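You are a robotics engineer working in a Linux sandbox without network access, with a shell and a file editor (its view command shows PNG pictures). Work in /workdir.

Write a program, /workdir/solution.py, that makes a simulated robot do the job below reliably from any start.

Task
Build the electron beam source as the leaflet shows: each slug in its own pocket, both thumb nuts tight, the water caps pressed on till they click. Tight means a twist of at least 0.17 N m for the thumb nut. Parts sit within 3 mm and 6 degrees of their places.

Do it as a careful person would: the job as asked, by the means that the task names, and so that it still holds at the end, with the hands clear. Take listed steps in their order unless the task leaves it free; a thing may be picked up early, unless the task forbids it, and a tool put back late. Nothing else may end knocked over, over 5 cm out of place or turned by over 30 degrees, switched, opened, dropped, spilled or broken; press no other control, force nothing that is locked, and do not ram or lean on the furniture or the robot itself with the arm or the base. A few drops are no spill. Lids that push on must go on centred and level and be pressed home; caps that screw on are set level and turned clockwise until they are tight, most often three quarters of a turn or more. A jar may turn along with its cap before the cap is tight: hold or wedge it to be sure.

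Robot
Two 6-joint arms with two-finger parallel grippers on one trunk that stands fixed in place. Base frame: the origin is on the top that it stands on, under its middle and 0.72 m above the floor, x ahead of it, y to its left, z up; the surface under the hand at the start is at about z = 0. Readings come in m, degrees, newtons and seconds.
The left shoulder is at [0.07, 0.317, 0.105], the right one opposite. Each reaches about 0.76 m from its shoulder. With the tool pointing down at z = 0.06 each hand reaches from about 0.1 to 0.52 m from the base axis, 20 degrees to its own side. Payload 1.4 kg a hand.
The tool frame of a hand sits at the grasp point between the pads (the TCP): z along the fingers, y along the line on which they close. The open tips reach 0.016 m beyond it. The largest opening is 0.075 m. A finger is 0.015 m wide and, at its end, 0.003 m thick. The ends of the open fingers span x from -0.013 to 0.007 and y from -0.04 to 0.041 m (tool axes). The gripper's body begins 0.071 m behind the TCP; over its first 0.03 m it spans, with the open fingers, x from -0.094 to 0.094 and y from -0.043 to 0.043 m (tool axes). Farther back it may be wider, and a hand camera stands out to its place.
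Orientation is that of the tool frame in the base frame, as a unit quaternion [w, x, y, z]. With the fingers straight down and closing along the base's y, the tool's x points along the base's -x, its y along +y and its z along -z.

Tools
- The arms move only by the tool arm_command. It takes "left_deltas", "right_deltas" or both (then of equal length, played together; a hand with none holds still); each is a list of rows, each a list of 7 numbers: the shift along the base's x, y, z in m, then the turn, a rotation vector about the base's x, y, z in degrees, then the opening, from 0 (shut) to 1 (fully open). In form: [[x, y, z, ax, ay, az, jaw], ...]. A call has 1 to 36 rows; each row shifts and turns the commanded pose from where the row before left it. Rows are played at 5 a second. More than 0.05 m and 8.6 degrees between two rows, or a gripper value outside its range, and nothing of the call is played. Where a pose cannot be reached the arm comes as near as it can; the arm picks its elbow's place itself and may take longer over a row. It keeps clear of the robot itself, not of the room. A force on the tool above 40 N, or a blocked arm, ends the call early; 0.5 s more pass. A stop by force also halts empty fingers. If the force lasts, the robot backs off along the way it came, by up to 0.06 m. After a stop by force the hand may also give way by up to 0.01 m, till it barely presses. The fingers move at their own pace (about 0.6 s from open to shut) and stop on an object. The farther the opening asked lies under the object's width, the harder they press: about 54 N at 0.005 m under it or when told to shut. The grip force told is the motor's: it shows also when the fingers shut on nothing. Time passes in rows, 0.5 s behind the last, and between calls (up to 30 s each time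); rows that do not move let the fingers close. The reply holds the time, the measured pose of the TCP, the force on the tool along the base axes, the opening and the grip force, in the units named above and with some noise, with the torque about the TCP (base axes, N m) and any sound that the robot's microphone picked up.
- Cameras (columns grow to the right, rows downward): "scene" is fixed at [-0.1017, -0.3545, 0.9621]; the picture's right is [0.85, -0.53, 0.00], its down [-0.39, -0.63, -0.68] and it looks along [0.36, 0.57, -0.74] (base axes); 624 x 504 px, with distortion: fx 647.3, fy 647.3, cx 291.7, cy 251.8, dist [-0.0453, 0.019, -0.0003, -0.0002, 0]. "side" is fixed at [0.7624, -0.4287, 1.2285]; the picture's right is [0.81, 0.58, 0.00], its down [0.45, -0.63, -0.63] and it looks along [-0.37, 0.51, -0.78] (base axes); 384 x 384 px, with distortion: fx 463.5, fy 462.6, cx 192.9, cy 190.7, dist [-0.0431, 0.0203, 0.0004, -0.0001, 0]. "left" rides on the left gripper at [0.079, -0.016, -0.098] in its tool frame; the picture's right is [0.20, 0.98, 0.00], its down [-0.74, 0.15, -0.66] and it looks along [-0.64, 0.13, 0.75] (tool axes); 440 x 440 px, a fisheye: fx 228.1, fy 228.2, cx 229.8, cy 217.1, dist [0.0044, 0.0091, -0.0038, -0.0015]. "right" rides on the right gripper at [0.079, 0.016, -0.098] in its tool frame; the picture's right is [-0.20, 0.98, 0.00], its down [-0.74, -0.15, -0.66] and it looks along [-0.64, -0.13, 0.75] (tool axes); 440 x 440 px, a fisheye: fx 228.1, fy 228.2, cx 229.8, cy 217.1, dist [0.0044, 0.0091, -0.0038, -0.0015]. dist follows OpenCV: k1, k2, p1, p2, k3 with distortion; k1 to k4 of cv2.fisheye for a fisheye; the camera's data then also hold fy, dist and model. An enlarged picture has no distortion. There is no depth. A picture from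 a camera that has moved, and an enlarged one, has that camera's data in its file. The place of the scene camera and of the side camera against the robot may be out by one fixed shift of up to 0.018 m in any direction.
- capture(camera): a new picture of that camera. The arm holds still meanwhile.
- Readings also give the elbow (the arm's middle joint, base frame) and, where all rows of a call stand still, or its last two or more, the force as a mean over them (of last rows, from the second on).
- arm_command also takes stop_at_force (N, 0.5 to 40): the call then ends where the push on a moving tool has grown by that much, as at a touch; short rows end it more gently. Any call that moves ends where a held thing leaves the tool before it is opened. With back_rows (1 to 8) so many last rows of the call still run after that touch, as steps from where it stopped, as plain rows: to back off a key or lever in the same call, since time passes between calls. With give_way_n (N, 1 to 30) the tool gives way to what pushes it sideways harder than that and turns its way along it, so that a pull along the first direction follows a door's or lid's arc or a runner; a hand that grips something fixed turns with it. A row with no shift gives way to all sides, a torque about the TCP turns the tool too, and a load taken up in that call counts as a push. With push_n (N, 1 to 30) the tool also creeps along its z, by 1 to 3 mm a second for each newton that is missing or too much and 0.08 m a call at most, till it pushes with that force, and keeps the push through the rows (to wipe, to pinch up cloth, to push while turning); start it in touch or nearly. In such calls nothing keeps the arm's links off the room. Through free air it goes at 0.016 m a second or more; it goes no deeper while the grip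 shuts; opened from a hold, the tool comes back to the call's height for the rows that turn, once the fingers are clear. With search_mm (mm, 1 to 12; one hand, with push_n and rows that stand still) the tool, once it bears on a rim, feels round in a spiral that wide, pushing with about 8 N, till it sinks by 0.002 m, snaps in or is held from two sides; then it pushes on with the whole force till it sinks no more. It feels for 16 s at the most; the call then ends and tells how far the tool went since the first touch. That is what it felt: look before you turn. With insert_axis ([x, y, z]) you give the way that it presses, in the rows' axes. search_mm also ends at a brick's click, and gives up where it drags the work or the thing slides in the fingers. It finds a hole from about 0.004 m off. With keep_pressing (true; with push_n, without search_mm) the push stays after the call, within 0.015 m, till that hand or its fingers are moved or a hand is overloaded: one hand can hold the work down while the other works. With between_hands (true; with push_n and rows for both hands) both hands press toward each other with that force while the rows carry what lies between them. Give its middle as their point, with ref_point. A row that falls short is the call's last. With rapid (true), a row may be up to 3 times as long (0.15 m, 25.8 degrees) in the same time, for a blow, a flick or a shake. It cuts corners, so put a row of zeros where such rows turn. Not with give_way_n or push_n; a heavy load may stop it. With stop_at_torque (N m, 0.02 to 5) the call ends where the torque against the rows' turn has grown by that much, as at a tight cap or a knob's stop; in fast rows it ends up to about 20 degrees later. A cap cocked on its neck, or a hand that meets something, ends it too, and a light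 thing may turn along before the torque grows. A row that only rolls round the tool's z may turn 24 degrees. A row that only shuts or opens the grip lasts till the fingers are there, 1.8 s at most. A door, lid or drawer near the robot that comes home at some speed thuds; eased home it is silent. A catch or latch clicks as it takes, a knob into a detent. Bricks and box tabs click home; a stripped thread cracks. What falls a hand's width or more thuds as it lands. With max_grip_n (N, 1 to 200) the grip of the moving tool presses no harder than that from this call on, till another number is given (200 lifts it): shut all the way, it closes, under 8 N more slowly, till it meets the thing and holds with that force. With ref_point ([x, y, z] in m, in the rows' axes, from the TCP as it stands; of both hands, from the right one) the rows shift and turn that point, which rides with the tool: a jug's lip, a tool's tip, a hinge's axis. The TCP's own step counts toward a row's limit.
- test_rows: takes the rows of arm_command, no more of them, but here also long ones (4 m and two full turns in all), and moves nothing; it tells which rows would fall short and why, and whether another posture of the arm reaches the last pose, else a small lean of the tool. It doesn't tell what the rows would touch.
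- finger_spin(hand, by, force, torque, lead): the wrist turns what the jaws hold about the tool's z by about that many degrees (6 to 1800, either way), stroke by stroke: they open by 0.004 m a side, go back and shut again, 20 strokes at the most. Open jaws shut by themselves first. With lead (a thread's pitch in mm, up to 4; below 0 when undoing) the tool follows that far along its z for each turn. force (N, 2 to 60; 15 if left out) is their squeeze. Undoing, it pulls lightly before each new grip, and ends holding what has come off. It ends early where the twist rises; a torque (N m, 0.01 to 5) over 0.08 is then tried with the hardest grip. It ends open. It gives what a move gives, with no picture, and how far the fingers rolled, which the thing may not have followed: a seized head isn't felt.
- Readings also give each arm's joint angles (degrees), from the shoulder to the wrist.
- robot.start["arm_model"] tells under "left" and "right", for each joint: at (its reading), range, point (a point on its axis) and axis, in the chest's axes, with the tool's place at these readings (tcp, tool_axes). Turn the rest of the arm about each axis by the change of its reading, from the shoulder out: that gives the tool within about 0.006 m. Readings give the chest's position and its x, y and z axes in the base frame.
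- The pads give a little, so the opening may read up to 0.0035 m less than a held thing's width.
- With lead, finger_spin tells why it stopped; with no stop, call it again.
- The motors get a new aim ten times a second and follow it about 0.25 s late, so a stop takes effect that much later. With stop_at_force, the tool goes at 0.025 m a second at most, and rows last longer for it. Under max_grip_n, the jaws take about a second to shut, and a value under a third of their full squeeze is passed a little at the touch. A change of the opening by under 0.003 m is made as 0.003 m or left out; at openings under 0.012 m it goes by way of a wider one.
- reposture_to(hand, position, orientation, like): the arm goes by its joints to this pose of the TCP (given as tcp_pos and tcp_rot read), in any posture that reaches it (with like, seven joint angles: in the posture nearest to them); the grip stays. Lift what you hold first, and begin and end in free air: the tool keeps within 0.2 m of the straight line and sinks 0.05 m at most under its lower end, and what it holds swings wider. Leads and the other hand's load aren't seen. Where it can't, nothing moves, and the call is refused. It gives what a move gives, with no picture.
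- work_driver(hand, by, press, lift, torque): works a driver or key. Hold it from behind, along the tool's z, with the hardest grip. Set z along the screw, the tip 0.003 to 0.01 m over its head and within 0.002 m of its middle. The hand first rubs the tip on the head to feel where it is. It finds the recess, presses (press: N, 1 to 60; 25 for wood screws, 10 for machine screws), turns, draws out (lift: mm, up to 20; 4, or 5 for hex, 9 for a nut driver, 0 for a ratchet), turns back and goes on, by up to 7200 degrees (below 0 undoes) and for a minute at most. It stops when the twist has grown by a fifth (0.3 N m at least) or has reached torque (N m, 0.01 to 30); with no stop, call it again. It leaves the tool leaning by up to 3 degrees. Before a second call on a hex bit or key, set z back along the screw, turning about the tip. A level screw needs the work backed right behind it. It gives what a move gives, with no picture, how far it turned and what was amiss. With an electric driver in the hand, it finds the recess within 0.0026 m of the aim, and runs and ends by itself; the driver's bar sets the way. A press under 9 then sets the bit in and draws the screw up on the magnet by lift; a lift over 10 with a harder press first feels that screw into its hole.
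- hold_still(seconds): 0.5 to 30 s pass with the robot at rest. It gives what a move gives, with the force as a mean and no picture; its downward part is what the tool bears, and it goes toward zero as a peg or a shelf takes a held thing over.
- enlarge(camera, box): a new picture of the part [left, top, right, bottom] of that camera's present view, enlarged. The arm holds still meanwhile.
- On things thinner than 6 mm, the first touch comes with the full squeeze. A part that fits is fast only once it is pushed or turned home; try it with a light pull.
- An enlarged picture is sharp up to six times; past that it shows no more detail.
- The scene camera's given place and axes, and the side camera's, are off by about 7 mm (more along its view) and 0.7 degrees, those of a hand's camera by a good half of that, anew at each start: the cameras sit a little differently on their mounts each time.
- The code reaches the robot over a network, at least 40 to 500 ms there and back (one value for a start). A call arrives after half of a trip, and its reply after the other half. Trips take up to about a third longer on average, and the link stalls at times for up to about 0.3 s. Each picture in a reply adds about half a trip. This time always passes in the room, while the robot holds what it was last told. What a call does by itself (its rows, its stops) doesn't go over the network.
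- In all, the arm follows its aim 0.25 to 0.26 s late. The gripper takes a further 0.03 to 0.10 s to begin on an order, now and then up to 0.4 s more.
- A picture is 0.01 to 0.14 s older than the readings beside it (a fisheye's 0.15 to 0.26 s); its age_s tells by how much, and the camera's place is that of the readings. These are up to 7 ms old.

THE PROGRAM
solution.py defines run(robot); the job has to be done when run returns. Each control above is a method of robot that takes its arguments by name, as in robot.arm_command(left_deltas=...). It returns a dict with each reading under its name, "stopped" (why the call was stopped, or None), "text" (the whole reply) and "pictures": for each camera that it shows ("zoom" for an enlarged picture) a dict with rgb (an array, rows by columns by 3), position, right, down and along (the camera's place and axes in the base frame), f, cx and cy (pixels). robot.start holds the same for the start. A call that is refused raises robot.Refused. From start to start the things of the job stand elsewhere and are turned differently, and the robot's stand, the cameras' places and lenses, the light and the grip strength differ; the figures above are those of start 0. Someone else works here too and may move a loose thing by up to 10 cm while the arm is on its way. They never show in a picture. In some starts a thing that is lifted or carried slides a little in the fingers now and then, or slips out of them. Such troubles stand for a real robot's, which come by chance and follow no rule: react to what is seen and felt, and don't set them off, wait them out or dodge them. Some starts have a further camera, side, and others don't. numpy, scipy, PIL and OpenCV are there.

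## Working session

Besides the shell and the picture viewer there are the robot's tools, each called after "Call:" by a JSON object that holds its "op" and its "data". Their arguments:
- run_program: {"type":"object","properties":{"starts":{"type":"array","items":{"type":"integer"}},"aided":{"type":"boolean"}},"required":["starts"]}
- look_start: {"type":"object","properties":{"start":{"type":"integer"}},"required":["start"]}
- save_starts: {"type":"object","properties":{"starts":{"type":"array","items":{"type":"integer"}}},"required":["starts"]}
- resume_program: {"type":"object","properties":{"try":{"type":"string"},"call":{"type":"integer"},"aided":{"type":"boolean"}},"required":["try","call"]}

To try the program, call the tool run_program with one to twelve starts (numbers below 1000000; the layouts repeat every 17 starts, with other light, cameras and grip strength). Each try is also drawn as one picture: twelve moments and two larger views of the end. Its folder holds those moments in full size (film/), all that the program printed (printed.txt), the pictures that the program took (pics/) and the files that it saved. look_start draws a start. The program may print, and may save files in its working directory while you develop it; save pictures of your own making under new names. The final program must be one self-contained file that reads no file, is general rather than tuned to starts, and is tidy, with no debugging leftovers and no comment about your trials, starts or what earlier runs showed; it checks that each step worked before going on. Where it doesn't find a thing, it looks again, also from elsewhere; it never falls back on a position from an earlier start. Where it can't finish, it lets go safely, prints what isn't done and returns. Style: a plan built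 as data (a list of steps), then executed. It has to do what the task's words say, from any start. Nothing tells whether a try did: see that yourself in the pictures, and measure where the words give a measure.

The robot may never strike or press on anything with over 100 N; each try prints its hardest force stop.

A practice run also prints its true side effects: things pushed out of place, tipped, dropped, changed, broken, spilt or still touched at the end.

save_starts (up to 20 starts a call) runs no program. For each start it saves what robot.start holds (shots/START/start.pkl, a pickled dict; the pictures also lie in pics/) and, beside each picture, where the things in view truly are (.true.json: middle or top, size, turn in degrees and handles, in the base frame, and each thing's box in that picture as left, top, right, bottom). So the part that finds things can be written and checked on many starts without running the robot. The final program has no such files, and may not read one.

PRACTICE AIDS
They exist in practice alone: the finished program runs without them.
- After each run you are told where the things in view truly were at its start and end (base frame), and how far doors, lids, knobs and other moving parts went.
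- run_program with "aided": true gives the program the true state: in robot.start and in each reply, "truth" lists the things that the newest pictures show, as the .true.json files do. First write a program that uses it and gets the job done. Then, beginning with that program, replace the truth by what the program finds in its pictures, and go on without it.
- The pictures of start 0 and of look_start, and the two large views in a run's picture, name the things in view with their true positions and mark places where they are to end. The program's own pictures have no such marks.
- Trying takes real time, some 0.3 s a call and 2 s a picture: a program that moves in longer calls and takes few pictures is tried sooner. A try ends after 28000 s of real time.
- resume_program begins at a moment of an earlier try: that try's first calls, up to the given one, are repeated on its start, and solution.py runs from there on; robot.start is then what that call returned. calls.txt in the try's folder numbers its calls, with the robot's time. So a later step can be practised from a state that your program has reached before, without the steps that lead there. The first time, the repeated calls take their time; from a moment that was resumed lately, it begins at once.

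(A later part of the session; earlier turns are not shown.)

```bash
cd /workdir; wc -l src/*.py; cat src/a_geometry.py src/b_models.py
```

```text
  300 src/a_geometry.py
  191 src/b_models.py
  189 src/c_vision.py
  408 src/d_arm.py
  265 src/e_cell.py
  113 src/f_route.py
  269 src/g_skills.py
   31 src/h_plan.py
   45 src/i_run.py
 1811 total
"""Builds the electron beam source that the leaflet shows.

Lengths are in mm and angles in degrees. The world frame lies on the bench under the middle of the
source's base plate. Things are found by fitting their edges to pictures, and the plate serves as
the reference against which the cameras and the arms are calibrated while they work.
"""
from collections import Counter, namedtuple
from dataclasses import dataclass
from functools import lru_cache
from typing import Callable

import cv2
import numpy as np
from scipy.sparse.csgraph import dijkstra
from scipy.spatial import ConvexHull
from scipy.spatial.transform import Rotation


class Trouble(Exception):
    """Something did not go as intended."""


# ------------------------------------------------------------------------------------------ poses

def rot(axis, degrees):
    """Turns (4 x 4) about 'x', 'y' or 'z'; takes one angle or an array of them."""
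    angle = np.radians(degrees)
    i, j = {'x': (1, 2), 'y': (2, 0), 'z': (0, 1)}[axis]
    out = np.zeros(np.shape(angle) + (4, 4)) + np.eye(4)
    out[..., i, i] = out[..., j, j] = np.cos(angle)
    out[..., j, i], out[..., i, j] = np.sin(angle), -np.sin(angle)
    return out


def shift(x=0.0, y=0.0, z=0.0):
    out = np.zeros(np.shape(x + y + z) + (4, 4)) + np.eye(4)
    out[..., 0, 3], out[..., 1, 3], out[..., 2, 3] = x, y, z
    return out


def twist(v):
    """The pose with the shift v[:3] and the rotation vector v[3:]."""
    out = shift(*v[:3])
    out[:3, :3] = cv2.Rodrigues(np.radians(np.asarray(v[3:6], float)))[0]
    return out


def untwist(pose):
    return np.concatenate([pose[..., :3, 3], Rotation.from_matrix(pose[..., :3, :3]).as_rotvec(degrees=True)], -1)


def step_between(a, b):
    """Shift and turn, along the outer axes, that lead from pose a to pose b."""
    return np.r_[b[:3, 3] - a[:3, 3], untwist(b @ inv(a))[3:]]


def stepped(pose, step):
    out = twist(np.r_[0, 0, 0, step[3:]]) @ pose
    out[:3, 3] = pose[:3, 3] + step[:3]
    return out


def moved(pose, points):
    """Points (n x 3) under one pose or under an array of poses."""
    return np.asarray(points) @ np.swapaxes(pose[..., :3, :3], -1, -2) + pose[..., None, :3, 3]


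def frame(right, down, along, position):
    out = shift(*position)
    out[:3, :3] = Rotation.from_matrix(np.transpose([right, down, along])).as_matrix()
    return out


def tilt(pose):
    return np.degrees(np.arccos(np.clip(pose[2, 2], -1, 1)))


def heading(vector):
    return np.degrees(np.arctan2(vector[1], vector[0]))


def spread(*sigmas):
    return np.diag(np.square(np.array(sigmas, float)))


def spread_at(pose, level, height, lean, turn):
    """The covariance of a pose's twist, from spreads along and about the world's axes."""
    axes = np.kron(np.eye(2), pose[:3, :3])
    return axes.T @ spread(level, level, height, lean, lean, turn) @ axes


def grid(*axes):
    return np.stack(np.meshgrid(*axes, indexing='ij'), -1).reshape(-1, len(axes)).astype(float)


def unit(v):
    return v / (norm(v, axis=-1, keepdims=True) + 1e-12)


inv, norm = np.linalg.inv, np.linalg.norm


# ----------------------------------------------------------------------------------------- shapes

def line(a, b, pitch):
    """Rows of point, direction and a nudge out of the material, along a straight edge."""
    a, b = np.array(a, float), np.array(b, float)
    count = max(2, int(norm(b - a) / pitch))
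    points = a + (np.arange(count)[:, None] + 0.5) / count * (b - a)
    return np.c_[points, np.tile(unit(b - a), (count, 1)), np.zeros((count, 3))]


class Lines:
    """Edges with no body behind them."""

    def __init__(self, *paths, pitch=2.0):
        self.fixed = np.vstack([line(a, b, pitch) for path in paths for a, b in zip(path, path[1:])])

    def edges(self, eye):
        return self.fixed


class Hull:
    """A convex body."""

    def __init__(self, corners, pitch=2.0):
        self.corners = np.array(corners, float)
        hull = ConvexHull(self.corners)
        self.planes = np.unique(hull.equations.round(5), axis=0)
        rows = [np.zeros((0, 9))]
        for i, others in enumerate(hull.neighbors):
            for k, j in enumerate(others):
                if pitch and j > i and hull.equations[i, :3] @ hull.equations[j, :3] < 0.97:
                    rows.append(line(*self.corners[np.delete(hull.simplices[i], k)], pitch))
        self.fixed = np.vstack(rows)

    def edges(self, eye):
        return self.fixed

    def hides(self, points, eye):
        near = points @ self.planes[:, :3].T + self.planes[:, 3] + 0.15
        rate = (eye - points) @ self.planes[:, :3].T + 1e-9
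        crossing = -near / rate
        return np.where(rate < 0, crossing, 0).max(1).clip(0) < np.where(rate > 0, crossing, 1).min(1).clip(None, 1)

    def distance(self, points):
        return (points @ self.planes[:, :3].T + self.planes[:, 3]).max(1)


def block(xs, ys, zs, pitch=2.0):
    return Hull(grid(xs, ys, zs), pitch)


class Lathe:
    """A round, upright body. Its outline (r, z) runs outward and down, with the air on its left."""

    def __init__(self, outline, x=0.0, y=0.0, pitch=1.5):
        self.outline, self.at, self.pitch = np.array(outline, float), np.array([x, y, 0.0]), pitch
        self.normals = unit(np.diff(self.outline, axis=0))[:, ::-1] * [-1, 1]
        self.radius, self.bottom, self.top = self.outline[:, 0].max(), *np.sort(self.outline[:, 1])[[0, -1]]
        self.corners = self.at + grid([-self.radius, self.radius], [-self.radius, self.radius], [self.bottom, self.top])
        rows = [np.zeros((0, 9))]
        for k, (r, z) in enumerate(self.outline):
            if r > 0 and pitch:
                count = max(12, int(2 * np.pi * r / pitch))
                angle = (np.arange(count) + 0.5) * 2 * np.pi / count
                c, s, one = np.cos(angle), np.sin(angle), np.ones(count)
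                out, up = 0.15 * unit(self.normals[max(k - 1, 0):k + 1].sum(0))
                rows.append(np.c_[x + r * c, y + r * s, z * one, -s, c, 0 * one, out * c, out * s, up * one])
        self.fixed = np.vstack(rows)

    def edges(self, eye):
        """The circles, and the sides where they turn away from the eye."""
        rows, eye = [self.fixed], eye - self.at
        for (r0, z0), (r1, z1), (out, up) in zip(self.outline, self.outline[1:], self.normals):
            cosine = (r0 - up * (eye[2] - z0) / out) / (norm(eye[:2]) + 1e-9) if out > 0.9 else 2
            if self.pitch and abs(cosine) < 1 and z0 - z1 > 3:
                for angle in np.arctan2(eye[1], eye[0]) + np.array([-1, 1]) * np.arccos(cosine):
                    way = np.array([np.cos(angle), np.sin(angle), 0])
                    side = line(self.at + r0 * way + [0, 0, z0], self.at + r1 * way + [0, 0, z1], self.pitch)
                    side[:, 6:] = 0.15 * way
                    rows.append(side)
        return np.vstack(rows)

    def hides(self, points, eye):
        p, d = points - self.at, eye - points + 1e-9
        pp, pd, dd = (p[:, :2] ** 2).sum(1), (p[:, :2] * d[:, :2]).sum(1), (d[:, :2] ** 2).sum(1)
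        hidden = np.zeros(len(p), bool)
        for (r0, z0), (r1, z1) in zip(self.outline, self.outline[1:]):
            if abs(z1 - z0) < 1e-6:
                t = (z0 - p[:, 2]) / d[:, 2]
                square = pp + 2 * t * pd + t * t * dd
                hidden |= (t > 0) & (t < 1) & ((square - r0 * r0) * (square - r1 * r1) <= 0)
                continue
            slope = (r1 - r0) / (z1 - z0)
            radius, rate = r0 + slope * (p[:, 2] - z0), slope * d[:, 2]
            a, b = dd - rate * rate + 1e-9, pd - radius * rate
            square = b * b - a * (pp - radius * radius)
            for root in (-1, 1):
                t = (root * np.sqrt(np.abs(square)) - b) / a
                z = p[:, 2] + t * d[:, 2]
                hidden |= (square > 0) & (t > 0) & (t < 1) & ((z - z0) * (z - z1) <= 0)
        return hidden

    def distance(self, points):
        out = (norm(points[:, :2] - self.at[:2], axis=1) - self.radius).clip(0)
        up = np.maximum(points[:, 2] - self.top, self.bottom - points[:, 2])
        return np.where(out > 0, np.hypot(out, up.clip(0)), up)


class Dome(Lathe):
    """A cup that stands upside down, with a rounded shoulder."""

    def __init__(self, radius, height, fillet, bore, depth):
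        super().__init__([(0, height), (radius - fillet, height), (radius, height - fillet), (radius, 0),
                          (bore, 0), (bore, depth), (0, depth)], pitch=1)
        self.fillet, self.mouth = fillet, self.fixed[self.fixed[:, 2] < 1]
        self.hubs = self.fixed[self.fixed[:, 2] > height - 1e-6] - [0, 0, fillet, 0, 0, 0, 0, 0, 0]

    def edges(self, eye):
        """The mouth, and the side and the shoulder where they turn away from the eye."""
        radial, sight = unit(self.hubs[:, :3] * [1, 1, 0]), unit(eye - self.hubs[:, :3])
        out, up = (sight * radial).sum(1)[:, None], sight[:, 2:]
        normals = unit(np.abs(up) * radial + np.abs(out) * [0, 0, 1])
        shoulder = np.c_[self.hubs[:, :3] + self.fillet * normals, unit(np.cross(normals, sight)), 0.15 * normals]
        return np.vstack([self.mouth, shoulder[(out * up)[:, 0] < 0], super().edges(eye)[len(self.fixed):]])


class Shape:
    """A rigid thing, made of bodies and bare edges."""

    def __init__(self, *pieces):
        self.pieces = pieces
        self.bodies = [piece for piece in pieces if not isinstance(piece, Lines)]
        self.bounds = [(b.corners.mean(0), norm(b.corners - b.corners.mean(0), axis=1).max()) for b in self.bodies]
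        self.corners = np.vstack([body.corners for body in self.bodies] or [piece.fixed[:, :3] for piece in pieces])
        self.low, self.high = self.corners.min(0), self.corners.max(0)
        self.middle = (self.low + self.high) / 2

    def edges(self, eye):
        """The edges that the thing does not itself hide from the eye."""
        rows = np.vstack([piece.edges(eye) for piece in self.pieces])
        return rows[~self.hides(rows[:, :3] + rows[:, 6:], eye)]

    def hides(self, points, eye):
        hidden, rays = np.zeros(len(points), bool), unit(points - eye)
        for body, (middle, radius) in zip(self.bodies, self.bounds):
            way = middle - eye
            near = np.flatnonzero(~hidden & (way @ way - (rays @ way) ** 2 < radius ** 2))
            if len(near):
                hidden[near] = body.hides(points[near], eye)
        return hidden

    def distance(self, points):
        return np.min([body.distance(points) for body in self.bodies], axis=0)


class Thing:
    """A shape at a pose."""

    def __init__(self, shape, pose):
        self.shape, self.pose = shape, pose

    @property
    def middle(self):
        return moved(self.pose, [self.shape.middle])[0]

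    @property
    def corners(self):
        return moved(self.pose, self.shape.corners)

    def hides(self, points, eye):
        back = inv(self.pose)
        return self.shape.hides(moved(back, points), moved(back, [eye])[0])

    def gaps(self, points, radii, cap):
        """How far balls are from the thing; anything over cap is given as cap."""
        local, out = moved(inv(self.pose), points), np.full(len(points), float(cap))
        near = np.maximum(self.shape.low - local, local - self.shape.high).max(1) - radii < cap
        if near.any():
            out[near] = np.minimum(self.shape.distance(local[near]) - radii[near], cap)
        return out


class Balls:
    """Balls that wrap an arm."""

    def __init__(self, middles, radii):
        self.middles, self.radii = middles, radii

    def hides(self, points, eye):
        ways = self.middles - eye
        along = np.clip(unit(points - eye) @ ways.T, 0, norm(points - eye, axis=1)[:, None])
        return ((ways ** 2).sum(1) - 2 * along * (unit(points - eye) @ ways.T) + along ** 2 < self.radii ** 2).any(1)

    def gaps(self, points, radii, cap):
        squares = (points ** 2).sum(1)[:, None] - 2 * points @ self.middles.T + (self.middles ** 2).sum(1)
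        return np.minimum((np.sqrt(squares.clip(0)) - self.radii).min(1) - radii, cap)


# ------------------------------------------------------------------------------- the kit's shapes

POCKETS = {(a, b): (15.0 + 25 * a, 25.0 * b) for a in (1, -1) for b in (1, -1)}
STUDS = {side: (-93.0, 26.0 * side) for side in (1, -1)}
NIPPLES = {side: (100.0, 35.0 * side) for side in (1, -1)}
THREAD = 1.0    # the pitch of the M6 studs
TIGHT = 0.17    # N m, for a thumb nut
SLOTS = {side: (15.0, 85.0 * side) for side in (1, -1)}


def loop(xs, ys, z):
    return [(xs[i], ys[j], z) for i, j in ((0, 0), (1, 0), (1, 1), (0, 1), (0, 0))]


def ring(x, y, z, radius, count=12):
    return [(x + radius * np.cos(a), y + radius * np.sin(a), z) for a in np.linspace(0, 2 * np.pi, count + 1)]


def plate_shape():
    pieces = [block([-118.8, 118.8], [-104.4, 104.4], [0, 11.9], None),
              Lines(loop([-118.8, 118.8], [-104.4, 104.4], 11.9), pitch=4),
              Lathe([(0, 42), (59.8, 42), (59.8, 12)], 15, 0, 3)]
    for (a, b), (x, y) in POCKETS.items():
        pieces += [Lathe([(0, 42.5), (14.55, 42.5), (16.9, 51.65), (21.5, 51.65), (22.4, 42.2)], x, y, 2.5),
                   Lathe([(0, 14), (4.3, 14), (4.3, 12)], 107 * a, 92.1 * b, 3)]
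    for x, y in STUDS.values():
        pieces.append(Lathe([(0, 55.9), (1.8, 55.9), (2.9, 54.9), (2.9, 12)], x, y, 2))
    for x, y in NIPPLES.values():
        pieces += [Lathe([(0, 56.9), (3.8, 56.9), (4.85, 55.7), (4.85, 39.8), (8.4, 39.8), (8.4, 36)], x, y, 2),
                   Lathe([(0, 36), (9, 36), (9, 12)], x, y, None)]
    for x, y in SLOTS.values():
        pieces += [block([x - 49.5, x + 49.5], [y - 8.45, y + 8.45], [12, 26.5], 4),
                   Lines(*[[(x - 45, y + side, 26.5), (x + 45, y + side, 26.5)] for side in (5.9, -5.9)], pitch=4)]
    return Shape(*pieces)


PLATE = plate_shape()
PLATE_MARKS = np.vstack([grid(np.linspace(-119, 119, 7), np.linspace(-104, 104, 6), [12]), grid([-40, 70], [-50, 50], [52])])
LINER = Shape(Lathe([(0, 3.9), (12, 3.9), (15.48, 17), (18.57, 17), (14.1, 0), (0, 0)]))
SLUG = Shape(Lathe([(0, 24.1), (10.03, 24.1), (11.04, 23), (11.04, 0.5), (0, 0.5)], pitch=1.2))
INSULATOR = Shape(Lathe([(3.43, 0), (3.43, 17), (4.45, 18.1), (8.06, 18.1), (8.06, 0), (3.43, 0)], pitch=1))
NUT = Shape(Lathe([(3.35, 2.8), (3.35, 13), (12.6, 13), (12.6, 2.8), (3.35, 2.8)], pitch=1.2),
            Lathe([(0, 2.8), (6, 2.8), (6, 0), (0, 0)], pitch=None))
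CAP = Shape(Dome(8.83, 22.15, 1.7, 6.3, 18))
CROSS = Shape(block([-50, 50], [-1.5, 1.5], [0, 26]), block([-1.5, 1.5], [-50, 50], [0, 26]),
              Lathe([(0, 52), (6, 52), (7, 51), (7, 0)]))
EMITTER = Shape(block([-40, 40], [-10.85, 10.85], [0, 13.9]),
                Lines(ring(26, 0, 14, 3.8), ring(-26, 0, 14, 3.8), loop([-11, 11], [-6, 6], 14.2)))
POLE = Shape(Hull([(x, y, z) for y in (-4, 4) for x, z in ((-45, 0), (-45, 66), (-21.5, 66), (45, 36), (45, 0))]))
RACK = Shape(block([-56, 56], [-55, 55], [0, 4.7], None), Lines(loop([-56, 56], [-55, 55], 4.7), pitch=3),
             *[block([-49.5, 49.5], [y - 8.3, y + 8.3], [5, 19.5], None) for y in (35, -35)],
             *[Lathe([(0, 8), (4, 8), (4, 5)], x, 0, 2) for x in (45, -45)])
RACK_SLOTS = [rot('z', turn) @ shift(0, 35, 5) for turn in (0, 180)]
FULL_RACK = Shape(*RACK.pieces, *[Hull(moved(slot, POLE.corners), 3) for slot in RACK_SLOTS])


@dataclass(frozen=True, eq=False)
class Kind:
    """A sort of part. Its frame lies under its middle; the fingers take it across its y."""
    name: str
    shape: Shape
    width: float           # between the fingers
    tips: float            # how high over its foot the fingertips stay
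    colours: tuple = ()    # bare metal has none of its own
    repeat: int = 0        # the turn about its z after which it looks the same; 0 if it is round
    spins: tuple = (0,)    # the turns about its z at which the fingers may take it
    grip_x: float = 0.0    # where along it they take hold
    rolls: bool = False    # whether it can lie on its side


KINDS = {kind.name: kind for kind in (
    Kind('liner', LINER, 37, 11.0, ('black',)),
    Kind('slug', SLUG, 22, 16.0, ('green', 'yellow', 'orange', 'white'), rolls=True),
    Kind('cross', CROSS, 14, 34.0, repeat=90, spins=(0, 15, 30, 45, 60, 75)),
    Kind('pole piece', POLE, 8, 36.0, repeat=360, spins=(0, 180), grip_x=-6.0),
    Kind('insulator', INSULATOR, 16, 5.0, ('white',), rolls=True),
    Kind('emitter', EMITTER, 22, 3.0, repeat=180),
    Kind('nut', NUT, 25, 3.5, ('yellow',)),
    Kind('cap', CAP, 17.5, 8.0, ('red', 'blue'), rolls=True))}
RACK_OF_POLES = Kind('pole piece', FULL_RACK, 0, 0, repeat=180)
HUES = {'red': 0, 'orange': 20, 'yellow': 50, 'green': 130, 'blue': 225}


def colour_among(colours, hue, saturation, brightness):
    """The name of the colour, if it is one of those given."""
    if 'black' in colours:
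        return 'black' if brightness < 0.35 else None
    if saturation < 0.33:
        return 'white' if 'white' in colours and brightness > 0.3 else None
    miss, name = min([(abs((hue - HUES[name] + 180) % 360 - 180), name) for name in colours if name in HUES], default=(180, None))
    return name if miss < 35 and (name != 'blue' or saturation > 0.5) else None


def lying(kind):
    return shift(z=kind.shape.high[0]) @ rot('y', 90) @ shift(z=-kind.shape.middle[2])


class Part(Thing):
    """One of the kit's parts, where it was last seen."""

    def __init__(self, kind, pose, colour):
        super().__init__(kind.shape, pose)
        self.kind, self.colour, self.seated, self.ends_known = kind, colour, False, tilt(pose) < 45
        self.name = f'{colour} {kind.name}' if len(kind.colours) > 1 else kind.name
        points = np.vstack([piece.fixed[:, :3] for piece in kind.shape.pieces])
        self.points = points[::1 + len(points) // 70]


# -------------------------------------------------------------------------------------- the bench

def on_leaflet(y, up, behind=0.0):
    return 0.5 * up + behind, y, 5 + 0.866 * up


def easel(half_width, pitch=None):
    """A board that leans back by 30 degrees, with its stand."""
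    sides = (-half_width, half_width)
    return [Hull([on_leaflet(y, up, behind) for y in sides for up in (-5, 300) for behind in (0.5, 4)], pitch),
            Hull([(x, y, z) for y in sides for x, z in ((4, 0), (190, 0), (190, 5), (110, 185))], None)]


LEAFLET = Shape(*easel(210), Lines(
    [on_leaflet(y, up) for y, up, _ in loop([-210, 210], [0, 300], 0)],
    *[[on_leaflet(200, up), on_leaflet(-200, up)] for up in (8, 94.5, 182, 269)],
    *[[on_leaflet(y, low), on_leaflet(y, high)] for y, low, high in
      ((200, 8, 269), (100, 8, 269), (0, 94.5, 269), (-100, 94.5, 269), (-200, 8, 269), (-50, 8, 94.5))], pitch=8))
LEAFLET_ZONE = Thing(Shape(*easel(600)), shift(180))
BENCH = (-395.0, 330.0), (-445.0, 440.0)
SURROUNDINGS = [Thing(Shape(body), shift()) for body in (
    block([-1200, 600], [505, 900], [-100, 1200], None),
    Lathe([(0, 1200), (30, 1200), (30, -100)], 122, 473, None),
    block([-80, 85], [-625, -444], [0, 22], None),
    block([-115, 45], [-1000, -675], [0, 145], None))] + [Thing(Shape(*easel(300)), shift(200, -770))]
UNKNOWN_PARTS = Thing(Shape(block(*BENCH, [0, 72], None)), shift())


# -------------------------------------------------------------------------------------- the robot

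TRUNK = Shape(Lathe([(0, 60), (51, 60), (51, 0)], pitch=None), block([-36, 36], [-30, 30], [50, 105], None),
              Hull([(x - 0.358 * up, y, 100 + up) for x, y, up in grid([-22, 22], [-20, 20], [0, 600])], None))
PEDESTAL = Shape(block([-37, 37], [-101, 101], [0, 8], None), Lathe([(0, 150), (48, 150), (48, 0)], pitch=None))
DOWN = np.diag([-1.0, 1.0, -1.0, 1.0])
LIMITS = np.array([[-145, -80, 30, -86.5, -80, -115], [145, 114, 168, 86.5, 80, 115]], float)
STROKE = 75.0
FINGERTIP = 17.0

# Outlines of the left hand's fingers as its camera sees them: x, outward from the pad, z.
FINGER_OUTLINES = {
    -1: [(-53.0, 1.9, -34.6), (-11.9, -0.6, 11.6), (1.7, -0.2, 18.7), (3.6, 2.2, 18.1), (4.1, 7.2, -11.0), (4.2, 25.4, -55.0)],
    1: [(-50.2, 2.7, -33.8), (-8.3, 0.7, 15.3), (2.0, 1.7, 18.4), (4.4, 3.4, 17.0), (4.3, 8.5, -10.7), (4.5, 24.5, -49.5)]}
# Sections through a finger: z, from x, to x, thickness.
FINGER_SECTIONS = [(FINGERTIP, -7, 5.5, 3), (12, -13, 6, 4), (6, -18, 6, 5), (-1, -24, 6, 6), (-10, -32, 6, 8),
                   (-20, -41, 6, 12), (-32, -53, 6, 17), (-45, -72, 6, 23), (-58, -92, 6, 27)]


@lru_cache(maxsize=None)
def hand_shape(side, width):
    """The gripper at an opening, for what it hides and with the edges of its fingers."""
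    mirror = 1 if side == 'left' else -1
    pieces = [block([-92, 9], [-72, 72], [-92, -60], None), Lathe([(0, -60), (32, -60), (32, -200)], -44, 0, None)]
    for finger, outline in FINGER_OUTLINES.items():
        pieces.append(Lines([(x, mirror * finger * (width / 2 + y), z) for x, y, z in outline], pitch=1.2))
        for sections in (FINGER_SECTIONS[:5], FINGER_SECTIONS[4:]):
            pieces.append(Hull([(x, finger * (width / 2 + y), z + 1) for z, *xs, thickness in sections
                                for x in xs for y in (-0.5, thickness + 1)], None))
    return Shape(*pieces)


@lru_cache(maxsize=None)
def hand_balls(side, width):
    """Rows of x, y, z and radius in the tool frame."""
    rows = []
    for z, back, front, thickness in FINGER_SECTIONS:
        radius = thickness / 2
        for x in np.linspace(back + radius, front - radius, 5):
            rows += [(x, finger * (width / 2 + radius), min(z, FINGERTIP - radius), radius) for finger in (-1, 1)]
    rows += [(x, y, -81, 20) for x in (-76, -44, -10) for y in (-32, 0, 32)]
    rows += [(x, y, -70, 16) for x in (-80, -44, -8) for y in (width / 2 + 20, -width / 2 - 20)]
    rows += [(-44, 0, -115, 38), (-44, 0, -150, 38), (-74, 0, -104, 22)]
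    lens = np.array([86, -16 if side == 'left' else 16, -107])
    rows += [(*lens, 24)] + [(*(lens + share * ([-44, 0, -125] - lens)), 12) for share in (0.25, 0.4, 0.55, 0.7)]
    return np.array(rows, float)


# Balls round the links: index of the link's frame, x, y, z, radius.
LINK_BALLS = np.array([(0, 0, 0, z, 42) for z in (60, 110, 160)] + [
    (0, 0, 0, 215, 52), (0, 0, 0, 264, 56), (1, -50, 0, 15, 56), (1, -58, 0, 65, 50), (1, -60, 0, 115, 38),
    (1, -60, 0, 160, 38), (1, -60, 0, 205, 40), (1, -60, 0, 245, 48),
    (2, 0, 0, -74, 45), (2, 45, 0, -74, 45), (2, 25, 0, -30, 42)], float)
```

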